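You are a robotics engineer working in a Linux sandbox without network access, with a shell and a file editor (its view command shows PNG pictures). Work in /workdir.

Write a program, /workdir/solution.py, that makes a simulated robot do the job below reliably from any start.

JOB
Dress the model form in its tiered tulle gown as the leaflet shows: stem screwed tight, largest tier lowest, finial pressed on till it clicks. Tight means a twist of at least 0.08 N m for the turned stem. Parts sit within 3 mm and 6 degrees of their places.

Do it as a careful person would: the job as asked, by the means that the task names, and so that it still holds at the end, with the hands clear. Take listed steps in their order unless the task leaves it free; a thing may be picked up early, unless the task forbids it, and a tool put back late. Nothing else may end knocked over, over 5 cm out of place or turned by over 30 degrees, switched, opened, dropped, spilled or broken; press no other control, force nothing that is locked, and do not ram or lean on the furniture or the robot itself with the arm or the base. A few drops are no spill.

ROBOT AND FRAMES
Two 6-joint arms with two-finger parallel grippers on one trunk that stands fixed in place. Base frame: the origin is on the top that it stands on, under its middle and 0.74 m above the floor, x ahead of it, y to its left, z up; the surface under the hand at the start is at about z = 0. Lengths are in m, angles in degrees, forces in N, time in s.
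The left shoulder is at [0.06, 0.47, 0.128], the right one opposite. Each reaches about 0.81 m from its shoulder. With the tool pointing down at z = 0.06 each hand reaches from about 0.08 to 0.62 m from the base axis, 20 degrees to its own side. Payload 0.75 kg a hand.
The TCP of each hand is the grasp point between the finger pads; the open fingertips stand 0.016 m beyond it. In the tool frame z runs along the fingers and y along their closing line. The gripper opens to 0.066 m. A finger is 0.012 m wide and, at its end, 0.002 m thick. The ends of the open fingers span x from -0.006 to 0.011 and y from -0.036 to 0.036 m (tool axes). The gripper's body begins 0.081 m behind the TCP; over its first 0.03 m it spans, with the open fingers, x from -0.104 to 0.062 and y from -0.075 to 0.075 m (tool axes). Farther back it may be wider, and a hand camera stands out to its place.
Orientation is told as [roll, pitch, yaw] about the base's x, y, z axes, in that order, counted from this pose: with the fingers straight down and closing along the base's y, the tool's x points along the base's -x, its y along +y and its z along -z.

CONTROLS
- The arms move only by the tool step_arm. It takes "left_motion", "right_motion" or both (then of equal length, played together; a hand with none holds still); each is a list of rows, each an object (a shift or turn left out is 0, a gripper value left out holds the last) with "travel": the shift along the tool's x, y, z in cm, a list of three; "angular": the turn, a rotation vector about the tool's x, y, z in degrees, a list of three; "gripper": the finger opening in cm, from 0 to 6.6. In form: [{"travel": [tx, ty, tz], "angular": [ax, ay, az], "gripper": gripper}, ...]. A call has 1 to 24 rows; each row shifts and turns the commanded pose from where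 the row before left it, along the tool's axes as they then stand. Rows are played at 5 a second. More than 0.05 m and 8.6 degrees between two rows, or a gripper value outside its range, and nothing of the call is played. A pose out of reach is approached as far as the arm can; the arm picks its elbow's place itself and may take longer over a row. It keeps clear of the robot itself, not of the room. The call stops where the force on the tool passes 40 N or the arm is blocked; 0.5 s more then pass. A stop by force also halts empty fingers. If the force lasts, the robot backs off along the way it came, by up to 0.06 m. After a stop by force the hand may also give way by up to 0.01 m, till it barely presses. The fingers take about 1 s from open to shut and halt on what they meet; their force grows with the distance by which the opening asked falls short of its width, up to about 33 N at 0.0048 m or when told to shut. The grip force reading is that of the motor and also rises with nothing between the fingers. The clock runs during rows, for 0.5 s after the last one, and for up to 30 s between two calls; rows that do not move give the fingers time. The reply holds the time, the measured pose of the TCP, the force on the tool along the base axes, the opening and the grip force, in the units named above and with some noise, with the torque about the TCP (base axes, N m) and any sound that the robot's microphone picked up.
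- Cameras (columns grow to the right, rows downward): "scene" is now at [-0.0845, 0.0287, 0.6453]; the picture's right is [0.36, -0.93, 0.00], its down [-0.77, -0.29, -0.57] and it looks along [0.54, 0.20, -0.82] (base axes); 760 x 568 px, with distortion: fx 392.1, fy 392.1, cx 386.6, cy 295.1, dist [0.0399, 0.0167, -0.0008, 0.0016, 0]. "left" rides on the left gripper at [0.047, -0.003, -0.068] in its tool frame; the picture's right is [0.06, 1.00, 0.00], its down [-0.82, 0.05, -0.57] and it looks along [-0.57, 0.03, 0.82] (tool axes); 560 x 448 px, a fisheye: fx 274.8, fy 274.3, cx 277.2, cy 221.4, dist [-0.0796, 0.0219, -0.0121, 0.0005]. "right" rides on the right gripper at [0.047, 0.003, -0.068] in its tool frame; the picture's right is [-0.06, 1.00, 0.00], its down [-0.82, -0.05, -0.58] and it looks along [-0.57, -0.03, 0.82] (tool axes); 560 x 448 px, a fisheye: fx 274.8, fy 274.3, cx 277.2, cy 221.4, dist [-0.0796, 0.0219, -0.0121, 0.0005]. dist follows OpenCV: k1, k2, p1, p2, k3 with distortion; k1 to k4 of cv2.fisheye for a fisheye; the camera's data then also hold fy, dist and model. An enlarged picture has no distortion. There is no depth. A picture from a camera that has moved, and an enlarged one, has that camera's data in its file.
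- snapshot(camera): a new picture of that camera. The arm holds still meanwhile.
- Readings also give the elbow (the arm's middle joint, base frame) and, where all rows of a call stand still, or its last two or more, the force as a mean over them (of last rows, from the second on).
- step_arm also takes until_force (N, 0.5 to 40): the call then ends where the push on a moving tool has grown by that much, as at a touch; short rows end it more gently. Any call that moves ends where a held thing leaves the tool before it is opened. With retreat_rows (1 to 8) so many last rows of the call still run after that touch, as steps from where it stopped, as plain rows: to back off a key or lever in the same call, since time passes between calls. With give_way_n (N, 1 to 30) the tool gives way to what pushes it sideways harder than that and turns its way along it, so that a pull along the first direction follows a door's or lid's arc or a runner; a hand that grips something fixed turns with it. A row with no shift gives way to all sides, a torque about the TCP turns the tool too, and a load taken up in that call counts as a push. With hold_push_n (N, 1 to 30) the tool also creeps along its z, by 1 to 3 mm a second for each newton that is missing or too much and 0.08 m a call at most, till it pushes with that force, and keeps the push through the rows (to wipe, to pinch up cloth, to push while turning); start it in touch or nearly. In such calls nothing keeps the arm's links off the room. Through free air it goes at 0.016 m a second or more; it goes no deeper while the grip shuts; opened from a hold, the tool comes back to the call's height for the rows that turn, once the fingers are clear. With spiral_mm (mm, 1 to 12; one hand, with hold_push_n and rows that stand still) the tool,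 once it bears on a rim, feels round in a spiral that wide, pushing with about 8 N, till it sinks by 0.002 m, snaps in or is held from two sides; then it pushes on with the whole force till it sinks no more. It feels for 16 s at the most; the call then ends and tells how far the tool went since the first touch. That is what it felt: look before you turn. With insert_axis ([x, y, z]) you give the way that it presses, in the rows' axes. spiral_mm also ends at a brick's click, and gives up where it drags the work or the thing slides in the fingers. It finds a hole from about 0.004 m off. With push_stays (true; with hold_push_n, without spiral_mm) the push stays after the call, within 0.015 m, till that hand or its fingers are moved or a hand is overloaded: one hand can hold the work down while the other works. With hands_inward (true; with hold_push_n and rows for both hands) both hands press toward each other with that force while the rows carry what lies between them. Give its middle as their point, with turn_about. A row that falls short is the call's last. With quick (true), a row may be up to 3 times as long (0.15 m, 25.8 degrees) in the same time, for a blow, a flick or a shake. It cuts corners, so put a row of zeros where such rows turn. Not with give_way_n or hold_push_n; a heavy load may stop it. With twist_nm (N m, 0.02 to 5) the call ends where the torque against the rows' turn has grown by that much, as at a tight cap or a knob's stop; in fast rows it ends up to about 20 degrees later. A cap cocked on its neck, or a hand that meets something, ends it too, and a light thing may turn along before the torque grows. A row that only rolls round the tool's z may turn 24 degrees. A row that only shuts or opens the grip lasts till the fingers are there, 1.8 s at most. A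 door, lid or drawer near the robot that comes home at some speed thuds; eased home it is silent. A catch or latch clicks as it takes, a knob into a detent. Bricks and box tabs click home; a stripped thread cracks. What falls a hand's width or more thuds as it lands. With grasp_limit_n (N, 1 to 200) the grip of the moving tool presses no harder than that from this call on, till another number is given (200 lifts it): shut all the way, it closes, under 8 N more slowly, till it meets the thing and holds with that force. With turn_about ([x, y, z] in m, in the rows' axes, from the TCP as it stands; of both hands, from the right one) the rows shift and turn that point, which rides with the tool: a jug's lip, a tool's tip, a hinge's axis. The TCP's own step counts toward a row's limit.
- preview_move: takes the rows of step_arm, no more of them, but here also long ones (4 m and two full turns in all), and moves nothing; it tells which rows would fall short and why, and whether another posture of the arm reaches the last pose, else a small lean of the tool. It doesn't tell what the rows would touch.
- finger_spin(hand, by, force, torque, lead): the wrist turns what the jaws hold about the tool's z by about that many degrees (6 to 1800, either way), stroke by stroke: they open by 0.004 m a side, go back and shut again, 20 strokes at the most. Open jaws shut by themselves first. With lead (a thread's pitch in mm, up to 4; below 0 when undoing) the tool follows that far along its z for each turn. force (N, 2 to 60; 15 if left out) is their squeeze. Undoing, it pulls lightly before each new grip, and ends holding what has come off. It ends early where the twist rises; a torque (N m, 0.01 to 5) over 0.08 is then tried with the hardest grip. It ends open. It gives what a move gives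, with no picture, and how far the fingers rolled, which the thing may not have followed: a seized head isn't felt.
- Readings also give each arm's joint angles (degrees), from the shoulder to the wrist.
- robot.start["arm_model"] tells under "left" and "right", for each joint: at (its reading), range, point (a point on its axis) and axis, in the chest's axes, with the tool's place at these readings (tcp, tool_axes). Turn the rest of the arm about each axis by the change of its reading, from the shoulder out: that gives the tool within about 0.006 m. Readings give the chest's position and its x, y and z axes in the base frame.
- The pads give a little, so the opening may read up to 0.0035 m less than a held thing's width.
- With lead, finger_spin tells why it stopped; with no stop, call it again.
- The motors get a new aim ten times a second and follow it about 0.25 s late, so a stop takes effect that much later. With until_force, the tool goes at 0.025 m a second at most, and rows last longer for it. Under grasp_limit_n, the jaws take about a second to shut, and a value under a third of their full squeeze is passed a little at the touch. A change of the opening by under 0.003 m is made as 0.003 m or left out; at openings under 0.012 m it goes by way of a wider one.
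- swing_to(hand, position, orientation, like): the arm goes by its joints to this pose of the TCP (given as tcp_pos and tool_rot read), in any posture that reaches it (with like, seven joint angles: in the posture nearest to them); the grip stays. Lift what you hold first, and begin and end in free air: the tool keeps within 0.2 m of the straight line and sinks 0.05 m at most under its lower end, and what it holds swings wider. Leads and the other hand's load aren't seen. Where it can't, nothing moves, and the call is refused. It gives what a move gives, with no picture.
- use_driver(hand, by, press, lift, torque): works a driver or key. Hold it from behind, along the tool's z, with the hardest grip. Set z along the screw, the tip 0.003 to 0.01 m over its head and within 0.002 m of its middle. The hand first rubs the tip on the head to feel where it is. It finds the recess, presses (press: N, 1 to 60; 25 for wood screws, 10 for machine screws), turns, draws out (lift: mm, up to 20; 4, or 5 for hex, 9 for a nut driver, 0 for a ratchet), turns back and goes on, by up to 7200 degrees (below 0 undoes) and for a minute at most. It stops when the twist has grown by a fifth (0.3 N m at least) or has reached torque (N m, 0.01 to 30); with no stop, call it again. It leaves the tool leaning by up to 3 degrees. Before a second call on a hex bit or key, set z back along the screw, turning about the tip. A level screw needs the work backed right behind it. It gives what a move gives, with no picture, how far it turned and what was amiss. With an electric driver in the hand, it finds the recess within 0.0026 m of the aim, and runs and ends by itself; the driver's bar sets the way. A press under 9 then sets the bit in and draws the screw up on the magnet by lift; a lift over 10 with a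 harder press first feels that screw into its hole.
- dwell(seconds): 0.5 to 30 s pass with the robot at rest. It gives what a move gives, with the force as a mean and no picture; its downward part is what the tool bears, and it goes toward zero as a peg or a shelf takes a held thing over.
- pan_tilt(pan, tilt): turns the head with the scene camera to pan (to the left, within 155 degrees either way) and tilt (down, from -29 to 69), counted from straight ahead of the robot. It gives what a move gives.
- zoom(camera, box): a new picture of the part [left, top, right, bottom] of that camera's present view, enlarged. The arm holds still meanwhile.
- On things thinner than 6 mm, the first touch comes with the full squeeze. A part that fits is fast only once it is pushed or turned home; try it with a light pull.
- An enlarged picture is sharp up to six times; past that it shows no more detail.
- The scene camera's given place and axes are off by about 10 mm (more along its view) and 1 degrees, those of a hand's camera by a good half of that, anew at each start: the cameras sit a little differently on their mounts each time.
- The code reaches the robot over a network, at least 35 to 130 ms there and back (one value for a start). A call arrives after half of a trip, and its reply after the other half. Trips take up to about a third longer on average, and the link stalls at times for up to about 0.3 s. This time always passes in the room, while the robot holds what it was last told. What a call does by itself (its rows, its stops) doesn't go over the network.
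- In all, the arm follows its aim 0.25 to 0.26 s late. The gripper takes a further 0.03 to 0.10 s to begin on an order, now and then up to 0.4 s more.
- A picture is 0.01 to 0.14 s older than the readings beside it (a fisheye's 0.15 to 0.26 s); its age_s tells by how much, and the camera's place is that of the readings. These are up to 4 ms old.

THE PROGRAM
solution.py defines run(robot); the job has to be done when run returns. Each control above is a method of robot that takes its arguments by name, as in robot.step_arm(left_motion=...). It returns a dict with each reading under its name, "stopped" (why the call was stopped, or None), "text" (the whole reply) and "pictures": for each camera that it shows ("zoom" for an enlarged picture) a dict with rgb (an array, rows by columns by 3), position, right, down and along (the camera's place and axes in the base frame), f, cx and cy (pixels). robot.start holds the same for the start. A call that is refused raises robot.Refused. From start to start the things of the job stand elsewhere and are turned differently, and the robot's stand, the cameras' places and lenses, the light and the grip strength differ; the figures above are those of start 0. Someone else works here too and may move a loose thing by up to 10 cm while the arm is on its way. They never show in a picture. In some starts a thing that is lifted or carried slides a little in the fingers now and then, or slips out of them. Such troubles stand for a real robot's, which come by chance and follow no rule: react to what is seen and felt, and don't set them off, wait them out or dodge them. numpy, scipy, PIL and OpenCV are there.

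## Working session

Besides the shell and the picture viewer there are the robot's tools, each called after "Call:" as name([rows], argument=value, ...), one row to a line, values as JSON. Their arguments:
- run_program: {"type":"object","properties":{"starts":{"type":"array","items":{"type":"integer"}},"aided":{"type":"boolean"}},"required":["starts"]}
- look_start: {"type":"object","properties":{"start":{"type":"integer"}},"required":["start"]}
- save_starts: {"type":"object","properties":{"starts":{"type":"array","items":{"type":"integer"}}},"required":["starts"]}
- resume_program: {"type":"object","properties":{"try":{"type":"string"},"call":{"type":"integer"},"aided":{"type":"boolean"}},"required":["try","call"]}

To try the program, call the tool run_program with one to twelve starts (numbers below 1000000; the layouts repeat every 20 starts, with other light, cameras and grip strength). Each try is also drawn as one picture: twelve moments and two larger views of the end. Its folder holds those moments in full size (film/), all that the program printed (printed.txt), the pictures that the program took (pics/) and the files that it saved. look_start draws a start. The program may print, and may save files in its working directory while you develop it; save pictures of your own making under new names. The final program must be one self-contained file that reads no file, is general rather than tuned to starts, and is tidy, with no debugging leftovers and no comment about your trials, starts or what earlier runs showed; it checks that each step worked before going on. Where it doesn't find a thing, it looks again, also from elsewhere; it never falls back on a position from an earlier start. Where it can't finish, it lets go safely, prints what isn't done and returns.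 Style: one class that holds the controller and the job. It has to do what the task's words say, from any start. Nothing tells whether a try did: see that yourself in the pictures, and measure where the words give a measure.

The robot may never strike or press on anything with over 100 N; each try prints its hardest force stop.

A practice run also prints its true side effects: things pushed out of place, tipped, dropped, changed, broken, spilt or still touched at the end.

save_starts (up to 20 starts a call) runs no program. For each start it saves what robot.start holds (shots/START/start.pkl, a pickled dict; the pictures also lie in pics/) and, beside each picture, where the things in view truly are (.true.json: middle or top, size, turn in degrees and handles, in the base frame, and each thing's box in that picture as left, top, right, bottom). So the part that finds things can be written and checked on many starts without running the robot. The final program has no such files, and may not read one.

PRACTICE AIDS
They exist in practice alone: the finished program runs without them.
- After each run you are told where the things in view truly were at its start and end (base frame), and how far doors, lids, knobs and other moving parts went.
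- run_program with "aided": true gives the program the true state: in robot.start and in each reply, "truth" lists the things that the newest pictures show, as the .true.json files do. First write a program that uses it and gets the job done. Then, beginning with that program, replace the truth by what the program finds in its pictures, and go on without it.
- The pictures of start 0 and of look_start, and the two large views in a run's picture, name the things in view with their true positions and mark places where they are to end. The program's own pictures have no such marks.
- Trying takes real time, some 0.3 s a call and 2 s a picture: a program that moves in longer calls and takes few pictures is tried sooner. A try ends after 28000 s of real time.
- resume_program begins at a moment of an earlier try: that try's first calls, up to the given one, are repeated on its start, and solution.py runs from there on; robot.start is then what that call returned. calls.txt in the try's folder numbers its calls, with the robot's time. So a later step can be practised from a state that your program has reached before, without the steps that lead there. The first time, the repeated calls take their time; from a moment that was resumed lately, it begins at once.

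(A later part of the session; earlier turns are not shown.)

```bash
cd /workdir/dev/src; cat g_job.py z_run.py
```

```text
    # ------------------------------------------------------------------------------ planning
    def holds(self, part, pivot, axis, cylinders, headroom=0.05):
        """For each arm and slant, the best way to hold a part at a pose, and what it costs."""
        shape, axes = part.shape, approaches(part.shape, axis)
        tcp = np.array([grasp_point(shape, pivot, axis, grasp(shape, slant), ways)
                        for slant, ways in enumerate(axes)])
        lean = np.arctan2(-axes[..., 2, 0], -axes[..., 2, 2])
        opening = opening_for(shape.width / 1000)
        usual, steepest = (0, 11 * DEG) if part.name in FLAT else (10 * DEG, 53 * DEG)
        fits = (lean > -39 * DEG) & (lean < steepest) & (lowest_point(tcp, axes, opening) > -0.0005)
        unusual = (lean - usual) ** 2 + 4 * abs(axes[..., 2, 1])
        unusual[ENDWISE:] += 2
        best = Record(pivot=pivot, axis=axis, cost=np.full((2, ENDWISE + 1), np.inf),
                      axes=np.zeros((2, ENDWISE + 1, 3, 3)))
        for hand, (side, arm) in enumerate(self.arms.items()):
            low = self.joints_for(side, tcp, axes)
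            high = self.joints_for(side, tcp + headroom * UP, axes)
            able = (fits & (joint_room(low) > 2 * DEG) & (joint_room(high) > 0)
                    & (base_distance(low) > 0.7 * BASE_ZONE))
            if not able.any():
                continue
            room = np.zeros(lean.shape)
            room[able] = self.clearance(side, low[able], hand_points(opening), cylinders)
            costs = (unusual + 3 * np.maximum(1 - room / 0.03, 0) ** 2
                     + posture_cost(low) + 0.3 * posture_cost(high)
                     + sum(np.exp(-4 * length(low - snag) ** 2) for snag in arm.snags))
            for slant, cost in enumerate(costs):
                for k in cost.argsort():
                    way = slant, k
                    if room[way] > 0.005 and self.permitted(arm, tcp[way], axes[way]):
                        best.cost[hand, slant], best.axes[hand, slant] = cost[k], axes[way]
                        break
        return best

    def home(self, part):
        """Where a part's pivot belongs on the form."""
        top = self.tower[-1] if self.tower else self.parts['foot']
        return np.r_[top.pivot[:2], (part.shape.base + part.shape.pivot) / 1000]

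    def earlier(self, part):
        parts = list(self.parts.values())
        return parts[:parts.index(part)]

    def gown(self, part):
        """Cylinders around the form as it will be when a part's turn comes."""
        return [cylinder for other in self.earlier(part)
                for cylinder in hull_cylinders(other.shape, self.home(other), UP)]

    def form_holds(self, part):
        headroom = (part.shape.mouth + part.shape.slide) / 1000 + 0.025
        others = self.obstacles([part, *self.earlier(part)])
        goal = self.holds(part, self.home(part), UP, others, headroom)
        if part.name == 'stem':
            goal.cost[:, np.flatnonzero(SLANTS)] = np.inf
        elif part.name != 'finial':  # held aslant, a part hides the peg from the camera
            goal.cost[:, np.flatnonzero(SLANTS > 35 * DEG)] += 2
        return goal

    def free_spots(self, part, count=10):
        """Roomy places on the table, clear of where the gown will hang."""
        radius = max(part.shape.hull[0][0], part.shape.hull[-1][1] / 2) / 1000
        grid = np.mgrid[0.05:0.6:0.015, -0.3:0.7:0.015, 0:1].reshape(3, -1).T
        gown = (*self.home(part)[:2], HEM + 0.02, 1)
        bases = [(x, y, 0.16, 1) for x, y, _ in SHOULDER.values()]
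        room = gap(grid, [*self.obstacles([part]), gown, *bases])
        room = np.minimum(room, 0.02 - self.outside(grid))
        merit = np.minimum(room - radius, 0.06) - 0.02 * length(grid - part.pivot)
        merit[room - radius < 0.012] = -np.inf
        spots = []
        while len(spots) < count and merit.max() > -np.inf:
            spots.append(grid[merit.argmax()])
            merit[length(grid - spots[-1]) < 0.06] = -np.inf
        return spots

    def plan(self, part, to_form=True):
        """The next move of a part: which hand takes it how, and how it puts it where. It goes by
        way of the table where it has to be turned or handed on."""
        def link(a, b):
            return (a.cost + b.cost).min() + 1.5

        shape, goal = part.shape, self.form_holds(part)
        below = self.tower if self.over_form(part) else []
        here = self.holds(part, part.pivot, part.axis, self.obstacles([part, *below]))
        for arm, costs in zip(self.arms.values(), here.cost):
            if arm.load:
                here.cost[:] = np.inf
                costs[arm.load.slant] = 0
        routes = [(link(here, goal) if to_form else np.inf, goal)]
        if routes[0][0] > 3.5:
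            spots, cylinders = self.free_spots(part), self.obstacles([part]) + self.gown(part)
            standing = [self.holds(part, spot + UP * shape.pivot / 1000, UP, cylinders)
                        for spot in spots]
            onward = [min([link(a, goal)] + [link(a, b) + link(b, goal) for b in standing])
                      for a in standing]
            routes += [(link(here, a) + rest, a) for a, rest in zip(standing, onward)]
            if abs(part.axis[2]) < 0.95 and min(cost for cost, _ in routes) > 8:
                tilt = max([tilt for tilt in shape.tilts if 0 < tilt <= 90], default=90)
                ways = euler('ZY', np.arange(8) * 45 * DEG, tilt * DEG)[..., 2]
                lying = [self.holds(part, spot + UP * resting_height(shape, way), way, cylinders)
                         for spot in spots for way in ways]
                routes += [(link(here, a) + min([link(a, goal)] + [
                    link(a, b) + rest for b, rest in zip(standing, onward)]), a) for a in lying]
        cost, there = min(routes, key=lambda route: route[0])
        if cost == np.inf:
            raise Setback(f'no hand can get at the {shape.label}')
        hand, slant = np.unravel_index((here.cost + there.cost).argmin(), here.cost.shape)
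        return Record(side=list(self.arms)[hand], slant=slant, take=here.axes[hand, slant],
                      put=there.axes[hand, slant], pivot=there.pivot, axis=there.axis,
                      final=there is goal)

    def in_the_way(self, part):
        """Whether the gown would come down on a loose part, or keep the hands from it."""
        beside = length((hull_points(part.shape, part.pivot, part.axis) - self.home(part))[:, :2])
        if beside.min() < HEM + 0.008:
            return part.name not in ('stem', 'cage', 'largest') and len(self.tower) < 4
        if beside.min() > 0.2:
            return False
        others = self.obstacles([part, *self.earlier(part)])
        now, later = (self.holds(part, part.pivot, part.axis, cylinders).cost.min()
                      for cylinders in (self.obstacles([part]), others + self.gown(part)))
        return later > max(3, now + 2)

    # ------------------------------------------------------------------------------ handling
    def squeeze(self, arm, opening, force=200):
        self.send(arm, [{'gripper': 100 * opening}, {'travel': [0, 0, 0]}], grasp_limit_n=force)

    def reach_for(self, arm, part, axes, grip):
        """Looks at a part from just above, and brings the open fingers round it."""
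        shape, planned_axis, opening = part.shape, part.axis, opening_for(grip.width)
        tcp = grasp_point(shape, part.pivot, part.axis, grip, axes)
        self.travel(arm, self.joints_for(arm.side, tcp + 0.05 * UP, axes), grip=opening)
        fit = self.sight(arm.side, shape, part.pivot, part.axis, 0.015, 0.1)
        if not fit:
            part.lost, part.refuted = True, part.refuted[-2:] + [part.pivot]
            raise Setback(f'the {shape.label} is not where it was')
        self.note(part, fit)
        axes = align(planned_axis, part.axis) @ axes
        tcp = grasp_point(shape, part.pivot, part.axis, grip, axes)
        tcp[2] += max(0.001 - lowest_point(tcp, axes, opening), 0)
        self.settle(arm, tcp + 0.025 * UP, axes, 0.003)
        self.settle(arm, tcp, axes, 0.0008)

    def pick(self, part, move):
        """Takes a part and lifts it. Gives the arm that holds it."""
        arm, grip = self.use(move.side), grasp(part.shape, move.slant)
        self.reach_for(arm, part, move.take, grip)
        self.squeeze(arm, 0, GRIP_FORCE)
        tcp, axes = self.tool_pose(arm.side)
        arm.load = Record(part=part, slant=move.slant, width=grip.width,
                          pivot=undo(axes, part.pivot - tcp), axis=undo(axes, part.axis))
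        part.mark = part.fit = None
        if self.shift(arm, 0.025 * UP, rest=2)[arm.side + '_mean force'][2] < -TOUCH:
            self.settle(arm, tcp, axes, 0.001)
            self.let_go(arm)
            raise Setback(f'the {part.shape.label} does not come free')
        self.check_load(arm)
        return arm

    @staticmethod
    def holding(arm):
        return abs(arm.width - arm.load.width) < 0.006

    def check_load(self, arm):
        """Measures how a part lies in the fingers; it may have slid or swung in them."""
        load, shape = arm.load, arm.load.part.shape
        tcp, axes = self.tool_pose(arm.side)
        pivot, axis = tcp + axes @ load.pivot, axes @ load.axis
        swung = spin(np.arange(-60, 61, 12)[:, None] * DEG * axes[:, 1]) @ axis
        fit = self.holding(arm) and (self.sight(arm.side, shape, pivot, axis, 0.008, 0.15)
                                     or self.sight(arm.side, shape, pivot, swung, 0.02, 0.15))
        if not fit:
            raise Setback(f'the {shape.label} is not in the fingers')
        pivot, seen_axis = self.seen_pose(fit)
        load.pivot = undo(axes, pivot - tcp)
        if load.part.name not in FLAT or angle_between(axis, seen_axis) > 6 * DEG:
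            load.axis = undo(axes, seen_axis)

    @staticmethod
    def carrying(load, pivot, axis, axes):
        """The tool's pose, with axes near these, that gives its load a pose."""
        axes = align(axes @ load.axis, axis) @ axes
        return pivot - axes @ load.pivot, axes

    def let_go(self, arm):
        """Opens the fingers and draws them up."""
        tcp, axes = self.tool_pose(arm.side)
        load, arm.load = arm.load, None
        if load:
            load.part.pivot, load.part.axis = tcp + axes @ load.pivot, axes @ load.axis
        self.squeeze(arm, opening_for(max(arm.width, 0.02)))
        self.follow(arm, self.rise(arm.side, arm.joints, tcp[2] + 0.04)[1:], rest=2)

    def set_down(self, arm, move):
        """Puts the load on the table; as it hangs, if it has swung far in the fingers."""
        part, hanging = arm.load.part, move.put @ arm.load.axis
        if angle_between(hanging, move.axis) > 25 * DEG:
            move.axis, move.pivot[2] = hanging, resting_height(part.shape, hanging)
        tcp, axes = self.carrying(arm.load, move.pivot, move.axis, move.put)
        self.travel(arm, self.joints_for(arm.side, tcp + 0.03 * UP, axes))
        self.check_load(arm)
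        tcp, axes = self.carrying(arm.load, move.pivot, move.axis, move.put)
        self.settle(arm, tcp + 0.004 * UP, axes, 0.002)
        self.shift(arm, (tcp[2] - 0.0015 - self.tool_pose(arm.side)[0][2]) * UP, rest=1)
        self.let_go(arm)
        fit = self.sight(arm.side, part.shape, part.pivot, move.axis, 0.015, 0.1)
        if not fit:
            part.lost = True
            raise Setback(f'the {part.shape.label} did not stay where it was put')
        self.note(part, fit)

    def centring(self, part):
        """To which side a part should use its play, so that the form rises straight."""
        if part.name in UNFASTENED:
            return np.zeros(3)
        way = 1.5 * (self.parts['stem'].pivot - self.home(part)) * [1, 1, 0]
        return unit(way) * min(length(way), 0.0015)

    def lower(self, arm, tcp, axes, depth, play):
        """Lowers the load toward a pose, over a peg that begins depth higher and takes an offset
        of play, till it bears. Gives the height that is then left, or None if nothing bears it."""
        load = arm.load
        mouth = on_axis(load.part.shape, load.pivot, load.axis, load.part.shape.mouth)
        home, free, bearing, corrections = tcp + axes @ mouth, 1.0, 0, 4
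        for _ in range(30):
            now, now_axes = self.tool_pose(arm.side)
            miss = now + now_axes @ mouth - home
            over = miss[2] - depth
            if bearing > (0 if miss[2] < 0.002 or over > -0.001 else 1):
                return miss[2]
            if miss[2] < -0.005:
                return None
            step, aside = np.clip(0.5 * over, 0.0025, 0.03), 0
            if 0.001 < over < 0.005 and length(miss[:2]) > play and corrections:
                step, corrections = 0.0003, corrections - 1
            elif over < -0.004:
                step, aside = np.clip(miss[2] + 0.001, 0.002, 0.006), self.centring(load.part)
            path = self.line(arm, tcp + aside + (miss[2] - step) * UP, axes)
            push = self.follow(arm, path, rest=2)[arm.side + '_mean force'][2]
            if over - step > 0.004:
                free = np.clip(push, free, 4)
            bearing = bearing + 1 if push > free + 4.5 else 0
        raise Setback(f'the {load.part.shape.label} does not go down')

    def slide_on(self, arm, move):
        """Slides the load over the peg on top of the form."""
        part, below = arm.load.part, self.tower[-1]
        depth, play = part.shape.slide / 1000, 0.0008 if part.name in UNFASTENED else 0.0012
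        tcp, axes = self.carrying(arm.load, self.home(part), UP, move.put)
        hover = (depth + part.shape.mouth / 1000 + 0.03) * UP
        self.travel(arm, self.joints_for(arm.side, tcp + hover, axes))
        for attempt in range(10):
            self.check_load(arm)
            if part.shape.mouth == 0:
                fit = self.sight(arm.side, WORN[below.name], below.pivot, UP, 0.006)
                if fit and fit.power > (0.36 if below.name in FLAT else 0.45):
                    below.mark = None if attempt else below.mark
                    self.note(below, fit)
                elif below.name == 'foot' and not fit:
                    break
            aside = euler('ZY', 2.4 * attempt, 0)[:, 0] * 1.2 * play * (attempt > 2)
            tcp, axes = self.carrying(arm.load, self.home(part) + aside, UP, move.put)
            left = self.lower(arm, tcp, axes, depth, play)
            if left is not None and left < UNFASTENED.get(part.name, 0) + 0.003:
                return
            self.follow(arm, self.line(arm, tcp + (depth + 0.03) * UP, axes), rest=2)
            if left is None:
                break
        raise Setback(f'the {part.shape.label} does not go onto the {below.shape.label}')

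    # ------------------------------------------------------------------------------ fastening
    def take_on_form(self, part, height):
        """Brings the handiest open fingers round a part that is on the form. Gives their arm."""
        holds = self.form_holds(part)
        hand, slant = np.unravel_index(holds.cost.argmin(), holds.cost.shape)
        arm = self.use(list(self.arms)[hand])
        grip = Record(**{**vars(grasp(part.shape)), 'height': height})
        self.reach_for(arm, part, align(UP, part.axis) @ holds.axes[hand, slant], grip)
        return arm

    def roll(self, arm, angle, lead=0):
        """Turns the wrist to an angle, along a thread. Gives the twist that it then feels."""
        turn = angle - arm.aim[5]
        sink, count = lead * turn / (2 * np.pi), int(abs(turn) / (23.5 * DEG)) + 1
        reply = self.send(arm, [{'travel': [0, 0, 100 * sink]},
                                *[{'angular': [0, 0, turn / DEG / count]}] * count])
        tcp, axes, _, _ = arm_chain(np.r_[arm.aim[:5], angle])
        arm.aim = arm_joints(tcp + sink * axes[:, 2], axes)
        return reply[arm.side + '_ft_torque'][2]

    def roll_range(self, arm):
        """Between which angles a wrist can turn freely where it is."""
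        angles = np.arange(-140, 141, 10) * DEG
        postures = np.c_[np.tile(arm.joints[:5], (len(angles), 1)), angles]
        room = self.clearance(arm.side, postures, hand_points(0.045), self.obstacles(
            [self.parts['foot'], self.parts['stem']]))
        tight = angles[(room < 0.008) | (joint_room(postures) < -2 * DEG)]
        return (tight[tight < arm.joints[5]].max(initial=-150 * DEG) + 10 * DEG,
                tight[tight > arm.joints[5]].min(initial=150 * DEG) - 10 * DEG)

    def stroke(self, arm, end):
        """Turns the gripped stem on, bearing on it lightly. Gives whether it has got tight."""
        sag, strains = arm.sag, []
        self.shift(arm, -0.003 * UP)
        # Strained any more often, the stem would roll out of fingers that slip.
        while arm.aim[5] < end - 4 * DEG and len(strains) < 3 and max(strains, default=0) < FIRM:
            angle = min(arm.aim[5] + (8 if strains else 18) * DEG, end)
            twists = [self.roll(arm, angle, THREAD_LEAD)]
            while len(twists) < 5 and np.mean(twists) > 0.7 * TIGHT:
                twists.append(self.robot.dwell(seconds=0.5)[arm.side + '_ft_torque'][2])
            if len(twists) == 5:
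                strains.append(np.mean(twists))
        arm.sag = sag
        self.shift(arm, 0.0003 * UP)
        return max(strains, default=0) > TIGHT

    def screw(self, part):
        """Turns the stem down, stroke by stroke, till it is tight."""
        arm = self.take_on_form(part, part.shape.grip)
        first, last = self.roll_range(arm)
        for _ in range(int(2000 * DEG / max(last - first, 60 * DEG))):
            self.roll(arm, first)
            fit = self.sight(arm.side, part.shape, part.pivot, UP, 0.006)
            centre = self.seen_pose(fit)[0] if fit else part.pivot
            _, axes = self.tool_pose(arm.side)
            self.settle(arm, np.r_[centre[:2], self.home(part)[2] + 0.002 + PINCH],
                        align(axes[:, 2], -UP) @ axes, 0.0008)
            self.squeeze(arm, 0)
            if abs(arm.width - part.shape.width / 1000) > 0.005:
                raise Setback('the stem is not in the fingers')
            if self.stroke(arm, last):
                self.let_go(arm)
                return arm
            self.squeeze(arm, opening_for(arm.width))
        raise Setback('the stem does not get tight')

    def press(self, part):
        """Takes the finial by its knob, over its shoulder, and pushes till it clicks."""
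        arm = self.take_on_form(part, FINIAL_KNOB)
        self.squeeze(arm, 0)
        tcp, axes = self.tool_pose(arm.side)
        for _ in range(40):
            sunk = tcp[2] - self.tool_pose(arm.side)[0][2]
            reply = self.follow(arm, self.line(arm, tcp - (sunk + 0.002) * UP, axes), rest=2)
            if self.clicked or sunk > 0.01 or reply[arm.side + '_mean force'][2] > 36:
                break
        for _ in range(8):
            reply = self.follow(arm, self.line(arm, tcp + 0.001 * UP, axes), rest=2)
            if reply[arm.side + '_mean force'][2] < 8:
                break
        self.let_go(arm)
        if not self.clicked:
            raise Setback('the finial does not click')
        return arm

    # ------------------------------------------------------------------------------ the job
    def sits(self, part, fit, rise=0):
        """Whether a sighting shows a part on its peg and no more than rise over its place."""
        pivot, axis = self.seen_pose(fit)
        eye, _ = self.camera_pose(fit.camera, fit.reading)
        ray, miss = unit(pivot - eye), pivot - self.home(part)
        miss = miss - ray * np.clip((miss - rise * UP) @ ray, -0.0015, 0.0015)
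        return (length(miss[:2]) < 0.005 and -0.003 < miss[2] < rise + 0.002
                and angle_between(axis, UP) < (8 if part.name in FLAT else 5) * DEG)

    def look_after(self, arm, part):
        """Measures a part that a hand has just left on the form."""
        fit = self.sight(arm.side, WORN[part.name], self.home(part), UP, 0.01)
        if not fit or not self.sits(part, fit, UNFASTENED.get(part.name, 0)):
            fit = self.look_on_form(part)
        if not fit:
            part.lost = True
            raise Setback(f'the {part.shape.label} did not stay on the form')
        self.note(part, fit)

    def put_on(self, part):
        """Brings a part onto the form, unless it is there already, and fastens it."""
        rise = UNFASTENED.get(part.name, 0)
        if not (part.fit and self.sits(part, part.fit, rise)):
            for _ in range(5):
                move = self.plan(part)
                arm = self.pick(part, move)
                if move.final:
                    break
                self.set_down(arm, move)
            else:
                raise Setback(f'the {part.shape.label} does not get to the form')
            self.clicked = False
            self.slide_on(arm, move)
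            self.let_go(arm)
            self.look_after(arm, part)
        if rise and self.sits(part, part.fit, rise):
            self.look_after(self.screw(part) if part.name == 'stem' else self.press(part), part)
        if not self.sits(part, part.fit):
            raise Setback(f'the {part.shape.label} does not sit in its place')
        self.tower.append(part)
        self.note(part, part.fit)

    def prepare(self):
        """Finds the parts and calibrates the arms on them."""
        self.park_both()
        if self.area is None:
            self.read(self.robot.pan_tilt(pan=20, tilt=57))
            self.lenses['scene'] = self.robot.snapshot(camera='scene')['pictures']['scene']
            self.search_by_head()
            if len(self.lost_parts()) > 4:
                raise Setback('too few of the parts are in sight')
            self.ground = self.covered()
            self.area = ConvexHull(self.ground)
        for side in ('right', 'left'):
            if not self.arms[side].calibrated:
                self.calibrate_arm(self.use(side))
                self.check_table()

    def covered(self):
        """Points of the table that outline the parts."""
        return np.vstack([hull_points(part.shape, part.pivot, part.axis)[:, :2]
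                          for part in self.parts.values() if not part.lost])

    def next_part(self):
        return list(self.parts.values())[len(self.tower)]

    def step(self):
        """Makes sure of where everything is, and does the leaflet's next step."""
        if not all(arm.calibrated for arm in self.arms.values()):
            self.prepare()
        self.park_both()
        self.check_form()
        self.check_table()
        part = self.next_part()
        if part.name == 'foot':
            self.search_by_hand(part)
            self.tower.append(part)
            return
        for other in self.lost_parts():
            self.search_by_hand(other)
        self.area = ConvexHull(np.vstack([self.ground, self.covered()]))
        for other in list(self.parts.values())[len(self.tower) + 1:]:
            if len(self.tower) > 1 and self.in_the_way(other):
                move = self.plan(other, to_form=False)
                self.set_down(self.pick(other, move), move)
        self.put_on(part)

    def free_hands(self):
        """Sets down what the hands still hold, opens them and takes them out of the way."""
        self.read(self.robot.dwell(seconds=0.5))
        for arm in self.arms.values():
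            if self.from_parked(arm) > 4 * DEG:
                arm.snags.append(arm.joints)
            if arm.adrift:
                self.realign(arm)
            if arm.load and self.holding(arm):
                self.set_down(arm, self.plan(arm.load.part, to_form=False))
            elif arm.load:
                part, arm.load = arm.load.part, None
                part.lost, part.pivot = True, self.tool_pose(arm.side)[0]
            if arm.width < 0.04:
                self.squeeze(arm, 0.045)
        self.park_both()

    def attempt(self, action):
        """Whether an action goes through without a setback."""
        try:
            action()
        except (Setback, self.robot.Refused) as trouble:
            print(f'Setback: {trouble}')
            return False
        return True

    def dress(self):
        """Does the job. After a setback it frees its hands, looks round and tries again."""
        setbacks, free = 0, True
        while len(self.tower) < len(self.parts) and setbacks < 20:
            free = self.attempt(self.step if free else self.free_hands)
            setbacks += not free
        for _ in range(4):
            if self.attempt(self.free_hands):
                break
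        missing = [part.shape.label for part in self.parts.values() if part not in self.tower]
        print('Not done: ' + ', '.join(missing) if missing else 'The form is dressed.')


def run(robot):
    Dresser(robot).dress()
```

```bash
cd /workdir/dev/src; cat e_ctrl.py
```

```text
class Dresser:
    """The controller of both arms and the job that it does."""

    def __init__(self, robot):
        self.robot = robot
        self.arms = {side: Record(side=side, sag=np.zeros(6), load=None, calibrated=False,
                                  adrift=False, snags=[]) for side in SHOULDER}
        self.clicked = False
        self.read(robot.start)
        self.lenses = dict(robot.start['pictures'])
        for side, arm in self.arms.items():
            arm.aim = arm.joints
            tcp, axes, _, _ = arm_chain(arm.joints)
            arm.camera_place = undo(axes, self.lenses[side]['position'] - SHOULDER[side] - tcp)
            arm.camera_axes = axes.T @ camera_axes(self.lenses[side])
        self.errors = {camera: np.zeros(18) for camera in DOUBT}
        self.sightings, self.marks, self.tower = [], [], []
        self.ground = self.area = None  # what the parts covered at first, and along with now
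        self.parts = {name: Record(name=name, shape=shape, pivot=TABLE_MIDDLE, axis=UP, lost=True,
                                   mark=None, fit=None, refuted=[])
                      for name, shape in SHAPES.items()}

    # ------------------------------------------------------------------------------ readings
    def read(self, reply):
        for side, arm in self.arms.items():
            axes = euler('xyz', *np.radians(reply[side + '_tool_rot'])) @ TOOL_DOWN
            arm.joints = arm_joints(reply[side + '_tcp_pos'] - SHOULDER[side], axes)
            arm.angles, arm.width = reply[side + '_joint angles'], reply[side + '_grip_width']
        sounds = reply.get('text', '').partition('heard:')[2]
        self.clicked |= 'snap' in sounds or 'click' in sounds
        return reply

    def tool_pose(self, side, joints=None, errors=None):
        """Where a tool truly is at these readings, or now."""
        joints = self.arms[side].joints if joints is None else joints
        errors = self.errors[side] if errors is None else errors
        tcp, axes, _, _ = arm_chain(joints + errors[:6])
        tilt = spin(errors[9:12])
        return SHOULDER[side] + errors[6:9] + apply(tilt, tcp), tilt @ axes

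    def joints_for(self, side, tcp, axes):
        """The readings at which a tool truly has this pose."""
        errors = self.errors[side]
        tilt = spin(errors[9:12])
        from_shoulder = undo(tilt, tcp - SHOULDER[side] - errors[6:9])
        return arm_joints(from_shoulder, tilt.T @ axes) - errors[:6]

    def camera_reading(self, camera, picture):
        """Six numbers that tell where the robot takes a camera to be."""
        place, axes = np.array(picture['position']), camera_axes(picture)
        if camera == 'scene':
            return np.r_[place, Rotation.from_matrix(axes).as_rotvec()]
        arm = self.arms[camera]
        tool = axes @ arm.camera_axes.T
        return arm_joints(place - tool @ arm.camera_place - SHOULDER[camera], tool)

    def camera_pose(self, camera, reading=None, errors=None):
        """Where a camera truly is at a reading, or now."""
        errors = self.errors[camera] if errors is None else errors
        if camera == 'scene':
            if reading is None:
                reading = self.camera_reading(camera, self.lenses[camera])
            place, axes = reading[..., :3], spin(reading[..., 3:])
        else:
            arm = self.arms[camera]
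            tcp, tool = self.tool_pose(camera, reading, errors)
            place, axes = tcp + tool @ arm.camera_place, tool @ arm.camera_axes
        return place + axes @ errors[12:15], axes @ spin(errors[15:])

    # ------------------------------------------------------------------------------ calibration
    def misfit(self, camera, seen, errors, marks):
        """By how many standard deviations a camera's sightings miss their upright landmarks."""
        place, axes = self.camera_pose(camera, seen.reading, errors)
        miss = undo(axes, marks - place) - seen.pivot
        tilt = undo(seen.across, np.cross(seen.axis, axes[:, 2]))
        return apply(seen.weights, np.c_[miss, tilt])

    def calibrate(self):
        """Finds the robot's errors and the landmarks' places that best explain all sightings."""
        first_mark = 18 * len(DOUBT)
        doubt = np.concatenate([DOUBT[camera] * DOUBT_UNITS + 1e-7 for camera in DOUBT]
                               + [[1, 1, mark.doubt] for mark in self.marks])
        state = np.concatenate(list(self.errors.values()) + [mark.place for mark in self.marks])
        expected = np.r_[np.zeros(first_mark), state[first_mark:]]
        expected[first_mark + 2::3] = [mark.height for mark in self.marks]
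        groups = []
        for index, camera in enumerate(DOUBT):
            fits = [vars(fit) for fit in self.sightings if fit.camera == camera]
            if fits:
                keys = ('reading', 'pivot', 'axis', 'across', 'weights', 'mark')
                seen = Record(**{key: np.array([fit[key] for fit in fits]) for key in keys})
                own = np.tile(18 * index + np.arange(18), (len(fits), 1))
                columns = np.c_[own, first_mark + 3 * seen.mark[:, None] + [0, 1, 2]]
                groups.append((camera, seen, columns))
        for tolerance in (1e5, 1e3, 100, 15, 15):
            normal, pull = np.diag(doubt ** -2.0), (expected - state) / doubt ** 2
            for camera, seen, columns in groups:
                nudged = state[columns] + np.vstack([np.zeros(21), 1e-6 * np.eye(21)])[:, None]
                misses = np.array([self.misfit(camera, seen, x[0, :18], x[:, 18:]) for x in nudged])
                slopes = np.moveaxis(misses[1:] - misses[0], 0, 1) / 1e-6
                trust = 1 / (1 + np.sum(misses[0] ** 2, 1) / tolerance)
                for at, slope, miss, weight in zip(columns, slopes, misses[0], trust):
                    normal[np.ix_(at, at)] += weight * slope @ slope.T
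                    pull[at] -= weight * slope @ miss
            state = state + np.linalg.solve(normal, pull)
        self.errors = dict(zip(DOUBT, state[:first_mark].reshape(-1, 18)))
        for mark, place in zip(self.marks, state[first_mark:].reshape(-1, 3)):
            mark.place = place
        for part in self.parts.values():
            if part.mark is not None:
                part.pivot, part.axis = self.marks[part.mark].place, UP
            elif part.fit is not None:
                part.pivot, part.axis = self.resting_pose(part, part.fit)

    def seen_pose(self, fit):
        """The pivot and axis of a fitted outline in the base frame."""
        place, axes = self.camera_pose(fit.camera, fit.reading)
        return place + axes @ fit.pivot, axes @ fit.axis

    def level(self, part, axis):
        """The height that a part's pivot has on the form or, if it isn't there, on the table."""
        return self.home(part)[2] if part in self.tower else resting_height(part.shape, axis)

    def resting_pose(self, part, fit):
        """The same as seen_pose, but the head camera takes the distance from the part's level."""
        pivot, axis = self.seen_pose(fit)
        if fit.camera != 'scene':
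            return pivot, axis
        axis = UP if axis[2] > np.cos(15 * DEG) else axis
        eye, _ = self.camera_pose(fit.camera, fit.reading)
        return eye + (pivot - eye) * (eye[2] - self.level(part, axis)) / (eye[2] - pivot[2]), axis

    def note(self, part, fit):
        """Takes over where a part was seen. One that stands upright also serves as a landmark."""
        pivot, axis = self.resting_pose(part, fit)
        height = self.level(part, UP)
        standing = axis[2] > np.cos(15 * DEG)
        if all(arm.calibrated for arm in self.arms.values()):
            standing &= abs(pivot[2] - height) < 0.005
            if length(pivot - part.pivot) > 0.004:
                part.mark = None
        if part.lost or not standing:
            part.mark = None
        part.fit, part.lost = fit, False
        if standing:
            if part.mark is None:
                part.mark = len(self.marks)
                doubt = 0.0005 if part in self.tower[1:] else 0.0002
                self.marks.append(Record(place=pivot, height=height, doubt=doubt))
            fit.mark = part.mark
            fit.across, fit.weights = fit_weights(fit)
            self.sightings.append(fit)
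        self.calibrate()

    # ------------------------------------------------------------------------------ looking
    def view(self, camera, point, radius):
        """An enlarged picture of a ball, or None if that camera doesn't see it."""
        place, axes = self.camera_pose(camera)
        lens, local = self.lenses[camera], undo(axes, point - place)
        size = np.array(lens['rgb'].shape[1::-1])
        middle = lens_pixel(lens, local)
        if local[2] < 0.03 or (middle < 15).any() or (middle > size - 15).any():
            return None
        across = align(UP, unit(local))[:, :2].T * radius
        half = np.max([abs(lens_pixel(lens, local + way) - middle) for way in across], 0)
        half = size * np.clip((half / size).max(), 1 / 12, 0.49)
        middle = np.clip(middle, half, size - half)
        box = np.r_[middle - half, middle + half].astype(int).tolist()
        picture = self.robot.zoom(camera=camera, box=box)['pictures']['zoom']
        rgb, reading = picture['rgb'], self.camera_reading(camera, picture)
        place, axes = self.camera_pose(camera, reading)
        return Record(camera=camera, reading=reading, place=place, axes=axes, f=picture['f'],
                      centre=np.array([picture['cx'], picture['cy']]), rgb=rgb, blurred={},
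                      fields={}, size=np.array(rgb.shape[1::-1]), tone=np.log(rgb + np.float32(25)))

    def fit_in(self, view, shape, pivot, axes, reach, tilt_doubt):
        """Seeks a part in a view, within reach of a place and with its axis near one of axes."""
        fit = best_fit(view, shape, (pivot - view.place) @ view.axes,
                       np.atleast_2d(axes) @ view.axes, reach, tilt_doubt)
        if fit:
            fit.camera, fit.reading = view.camera, view.reading
        return fit

    def sight(self, camera, shape, pivot, axis, reach=0.008, tilt_doubt=0.05):
        """Measures a part that should be near a pose. None if it isn't there."""
        for search in [reach] + [0.005] * (reach > 0.025):
            view = self.view(camera, pivot, shape.ball / 1000 + search)
            fit = view and self.fit_in(view, shape, pivot, axis, search, tilt_doubt)
            if not fit or fit.power < 0.27:
                return None
            pivot, axis = self.seen_pose(fit)
        return fit if fit.power > 0.33 and lightness_agrees(view, shape, fit) else None

    # ------------------------------------------------------------------------------ room
    def obstacles(self, but=()):
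        """Cylinders around the robot's body and the parts that stand about."""
        held = [arm.load.part for arm in self.arms.values() if arm.load]
        cylinders = list(BODY)
        for part in self.parts.values():
            if not part.lost and part not in [*held, *but]:
                cylinders += hull_cylinders(part.shape, part.pivot, part.axis)
        return cylinders

    def outside(self, points):
        """How far points lie outside the area of the parts."""
        sides = self.area.equations
        return (points[..., :2] @ sides[:, :2].T + sides[:, 2]).max(-1)

    def clearance(self, side, joints, points, cylinders):
        """For each posture, how near the arm and these points (tool axes) come to anything.
        Outside the parts' area low things may stand, and behind it tall ones."""
        tcp, axes = self.tool_pose(side, joints)
        _, _, wrist, elbow = arm_chain(joints)
        hand = tcp[:, None] + np.einsum('nij,pj->npi', axes, points)
        links = [elbow * share for share in (0.5, 0.75)]
        links += [elbow + (wrist - elbow) * share for share in np.linspace(0, 1, 7)]
        links = SHOULDER[side] + np.stack(links, 1)
        x, z = hand[..., 0], hand[..., 2]
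        room = [gap(hand, cylinders), np.where(points[:, 2] < -0.02, z, z + 0.02)]
        if self.area:
            room += [np.maximum(0.04 - self.outside(hand), z - 0.055),
                     np.maximum(self.area.max_bound[0] + 0.025 + 0.2 * z - x, z - 0.3)]
        return np.minimum(np.min(room, (0, 2)), gap(links, cylinders).min(1) - 0.04)

    def permitted(self, arm, tcp, axes):
        """Whether the robot lets a hand come down to a pose, and a little nearer to its base."""
        tcp = tcp + 0.004 * unit((SHOULDER[arm.side] - tcp) * [1, 1, 0])
        way = self.joints_for(arm.side, tcp + np.linspace(0.06, -0.002, 4)[:, None] * UP, axes)
        if base_distance(way).min() > BASE_ZONE:
            return True
        rows = motion_rows(np.vstack([np.linspace(arm.aim, way[0], 4), way[1:]]))
        return 'body' not in self.robot.preview_move(**{arm.side + '_motion': rows})['text']

    # ------------------------------------------------------------------------------ moving
    def send(self, arm, rows, **options):
        """Has an arm play rows. Gives the reply; a stop raises a Setback."""
        reply = self.read(self.robot.step_arm(**{arm.side + '_motion': rows}, **options))
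        if reply['stopped'] or 'out of reach' in reply['text']:
            arm.aim, arm.adrift = arm.joints, True
            raise Setback(f"the {arm.side} arm stopped: {reply['stopped'] or 'out of reach'}")
        return reply

    def play(self, arm, path, grip=None, rest=0):
        """Commands a path of joint angles. Gives the last reply."""
        knots = np.array([arm.aim, *path])
        fine = np.vstack([np.linspace(a, b, 8, endpoint=False) for a, b in zip(knots, knots[1:])]
                         + [knots[-1:]])
        shifts, turns = pose_steps(fine)
        effort = np.r_[0, np.cumsum(np.maximum(length(shifts) / 0.035, length(turns) / 7.5))]
        stops = np.linspace(0, effort[-1], int(effort[-1]) + 2)
        aims = np.stack([np.interp(stops, effort, joint) for joint in fine.T], 1)
        rows = motion_rows(aims) + [{'travel': [0, 0, 0]}] * rest
        if grip is not None:
            rows[0]['gripper'] = 100 * grip
        for first in range(0, len(rows), 24):
            reply = self.send(arm, rows[first:first + 24])
        arm.aim = aims[-1]
        return reply

    @staticmethod
    def friction(joints):
        """By how much each joint trails its command when it moves back and when it moves on."""
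        tcp, _, wrist, elbow = arm_chain(joints)
        outward = np.array([np.cos(joints[0]), np.sin(joints[0]), 0])
        load = (0.68 * elbow + 0.65 * wrist + 0.32 * tcp) @ outward
        return (np.array([-0.18, -0.1 - 3.2 * load, -0.35, -0.15, -0.22, -0.18]) * DEG,
                np.array([0.18, 0.45, 0.35, 0.15, 0.22, 0.18]) * DEG)

    def follow(self, arm, path, **options):
        """Moves along a path of joint angles, commanding as far ahead as friction asks for."""
        lag, before, aims = arm.aim - arm.joints - arm.sag, arm.joints, []
        for last, goal in zip([before, *path], path):
            lag = np.clip(lag + LEAD * (goal - last), *self.friction(goal))
            aims.append(goal + arm.sag + lag)
        reply = self.play(arm, aims, **options)
        back, on = self.friction(arm.joints)
        way = path[-1] - (path[-2] if len(path) > 1 else before)
        moved = (abs(arm.joints - before) > 0.15 * DEG) & (abs(way) > 0.1 * DEG)
        lag = arm.aim - arm.joints
        arm.sag = np.where(moved, lag - np.where(way > 0, on, back),
                           np.clip(arm.sag, lag - on, lag - back))
        return reply

    def line(self, arm, tcp, axes):
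        """Joint angles along the straight way to a pose."""
        start, start_axes = self.tool_pose(arm.side)
        share = np.linspace(0, 1, int(length(tcp - start) / 0.02) + 2)[1:, None]
        turns = spin(share * Rotation.from_matrix(axes @ start_axes.T).as_rotvec())
        path = self.joints_for(arm.side, start + share * (tcp - start), turns @ start_axes)
        if joint_room(path).min() < -4 * DEG:
            raise Setback(f'the {arm.side} arm does not reach')
        return path

    def settle(self, arm, tcp, axes, within):
        """Brings the fingertips that near to a pose, or to rest over what they meet before."""
        for attempt in range(12):
            now, now_axes = self.tool_pose(arm.side)
            miss = now - tcp + PINCH * (now_axes - axes)[:, 2]
            if length(miss * [1, 1, 0.7]) < within * max(1, attempt / 4):
                return
            sag, reply = arm.sag, self.follow(arm, self.line(arm, tcp, axes), rest=2)
            over = self.tool_pose(arm.side)[0][2] - tcp[2]
            if reply[arm.side + '_mean force'][2] > TOUCH and over > 0.0005:
                arm.sag, tcp = sag, tcp + (over + 0.0007) * UP
                self.follow(arm, self.line(arm, tcp, axes), rest=2)

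    def shift(self, arm, way, **options):
        tcp, axes = self.tool_pose(arm.side)
        return self.follow(arm, self.line(arm, tcp + way, axes), **options)

    def rise(self, side, joints, level):
        """Joint angles straight up to a level; where the arm runs out, up from the shoulder."""
        tcp, axes = self.tool_pose(side, joints)
        path, straight = [joints], True
        for height in np.arange(0.02, level - tcp[2] + 0.015, 0.02):
            goal = self.joints_for(side, tcp + height * UP, axes)
            straight = straight and joint_room(goal) > -2 * DEG
            fold = np.clip(JOINT_LOW[2] - path[-1][2], 0, 0.2) * np.array([0, -0.5, 1, 0, -0.5, 0])
            path.append(goal if straight else path[-1] + fold - [0, 0.045, 0, 0, 0, 0])

    def travel(self, arm, goal, **options):
        """Goes to a posture: up as far as needed, across, and down."""
        points = hand_points(max(arm.width, options.get('grip', 0)))
        if arm.load:
            load = arm.load
            points = np.vstack([points, hull_points(load.part.shape, load.pivot, load.axis)])
        cylinders, best = self.obstacles(), None
        wanted = 0.03 if arm.calibrated else 0.06
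        for level in np.arange(0.04, 0.47, 0.03):
            up, down = self.rise(arm.side, arm.joints, level), self.rise(arm.side, goal, level)
            count = int(abs(down[-1] - up[-1]).max() / (5 * DEG)) + 8
            across = np.linspace(up[-1], down[-1], count)
            gaps = [self.clearance(arm.side, leg, points, cylinders) for leg in (up, across, down)]
            score = min(gaps[1].min(), *(leg.min() + max(wanted - leg[0], 0) for leg in gaps[::2]))
            if best is None or score > best[0] + 0.002:
                best = score, [*up[1:], *down[::-1]]
            if score > wanted - 0.003:
                break
        if best[0] < 0.005:
            raise Setback(f'the {arm.side} arm finds no free way')
        self.follow(arm, best[1], rest=2, **options)

    def realign(self, arm):
        """Commands the pose that an arm has, so that its command is known again."""
        tcp, axes, _, _ = arm_chain(arm.joints + arm.sag)
        turn = Rotation.from_matrix(axes @ TOOL_DOWN).as_euler('xyz', degrees=True)
        arm.aim = arm.joints + arm.sag
        self.read(self.robot.swing_to(hand=arm.side, position=(SHOULDER[arm.side] + tcp).tolist(),
                                      orientation=turn.tolist(), like=list(arm.angles)))
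        arm.adrift = False

    @staticmethod
    def from_parked(arm):
        return abs(arm.joints - PARKED[arm.side]).max()

    def park(self, arm):
        if self.from_parked(arm) > 4 * DEG:
            self.travel(arm, PARKED[arm.side])

    def park_both(self):
        for arm in sorted(self.arms.values(), key=self.from_parked, reverse=True):
            self.park(arm)

    def use(self, side):
        """Clears the way for one arm."""
        self.park(self.arms['right' if side == 'left' else 'left'])
        return self.arms[side]

    def viewpoints(self, arm, point, distance):
        """Postures with room to spare from which a hand's camera looks at a point."""
        heading, lean = np.meshgrid(np.arange(24) * 15 * DEG, np.array([-15, 0, 15, 30]) * DEG)
        axes = tool_axes(heading.ravel(), lean.ravel())
        tcp = point - distance * unit(axes[..., 2] - 0.2 * axes[..., 0])
        joints = self.joints_for(arm.side, tcp, axes)
        joints = joints[(joint_room(joints) > 8 * DEG) & (base_distance(joints) > BASE_ZONE)]
        if len(joints) == 0:
            return joints
        room = self.clearance(arm.side, joints, hand_points(WIDE_OPEN), self.obstacles())
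        return joints[room > (0.025 if arm.calibrated else 0.05)]

    def in_open_view(self, side, point):
        """Whether a point lies in the half of a hand's picture that the fingers leave free."""
        place, axes = self.camera_pose(side)
        local = undo(axes, point - place)
        return local[1] < -0.05 * local[2] and abs(local[0]) < local[2] < 0.35

    def calibrate_arm(self, arm):
        """Looks at the big parts from postures as different as can be."""
        marks = [part for part in self.parts.values()
                 if part.shape.hull[0][0] > 50 and part.mark is not None and not part.lost]
        options = [(part, joints) for part in marks if part.name != 'foot'
                   for joints in self.viewpoints(arm, part.pivot, 0.1)
                   if abs(joints[5]) < 110 * DEG and abs(joints[3]) < 60 * DEG]
        postures, seen, weights = [], {}, np.array([1.5, 1, 1, 1, 1.5, 0.5])
        for _ in range(10):
            if not options or len(postures) == 6:
                break
            choices = np.array([joints for _, joints in options])
            merit = -posture_cost(choices)
            if postures:
                merit = length((choices[:, None] - postures) * weights).min(1)
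            part, joints = options[merit.argmax()]
            self.travel(arm, joints, grip=WIDE_OPEN)
            near = [other for other in marks if other is part
                    or self.in_open_view(arm.side, other.pivot)]
            for other in sorted(near, key=lambda other: length(other.pivot - part.pivot))[:3]:
                reach = (0.06, 0.045, 0.03, 0.02)[min(len(postures), 3)]
                fit = self.sight(arm.side, other.shape, other.pivot, UP, reach, 0.1)
                if fit:
                    self.note(other, fit)
                    seen[other.name] = other
                if other is part and fit:
                    postures.append(joints)
                elif other is part:
                    options = [option for option in options if option[0] is not part]
        self.park(arm)
        for part in seen.values():
            if not self.sight('scene', part.shape, part.pivot, UP, 0.004):
                self.sightings = [fit for fit in self.sightings
                                  if fit.camera != arm.side or fit.mark != part.mark]
        self.calibrate()
        arm.calibrated = True
```

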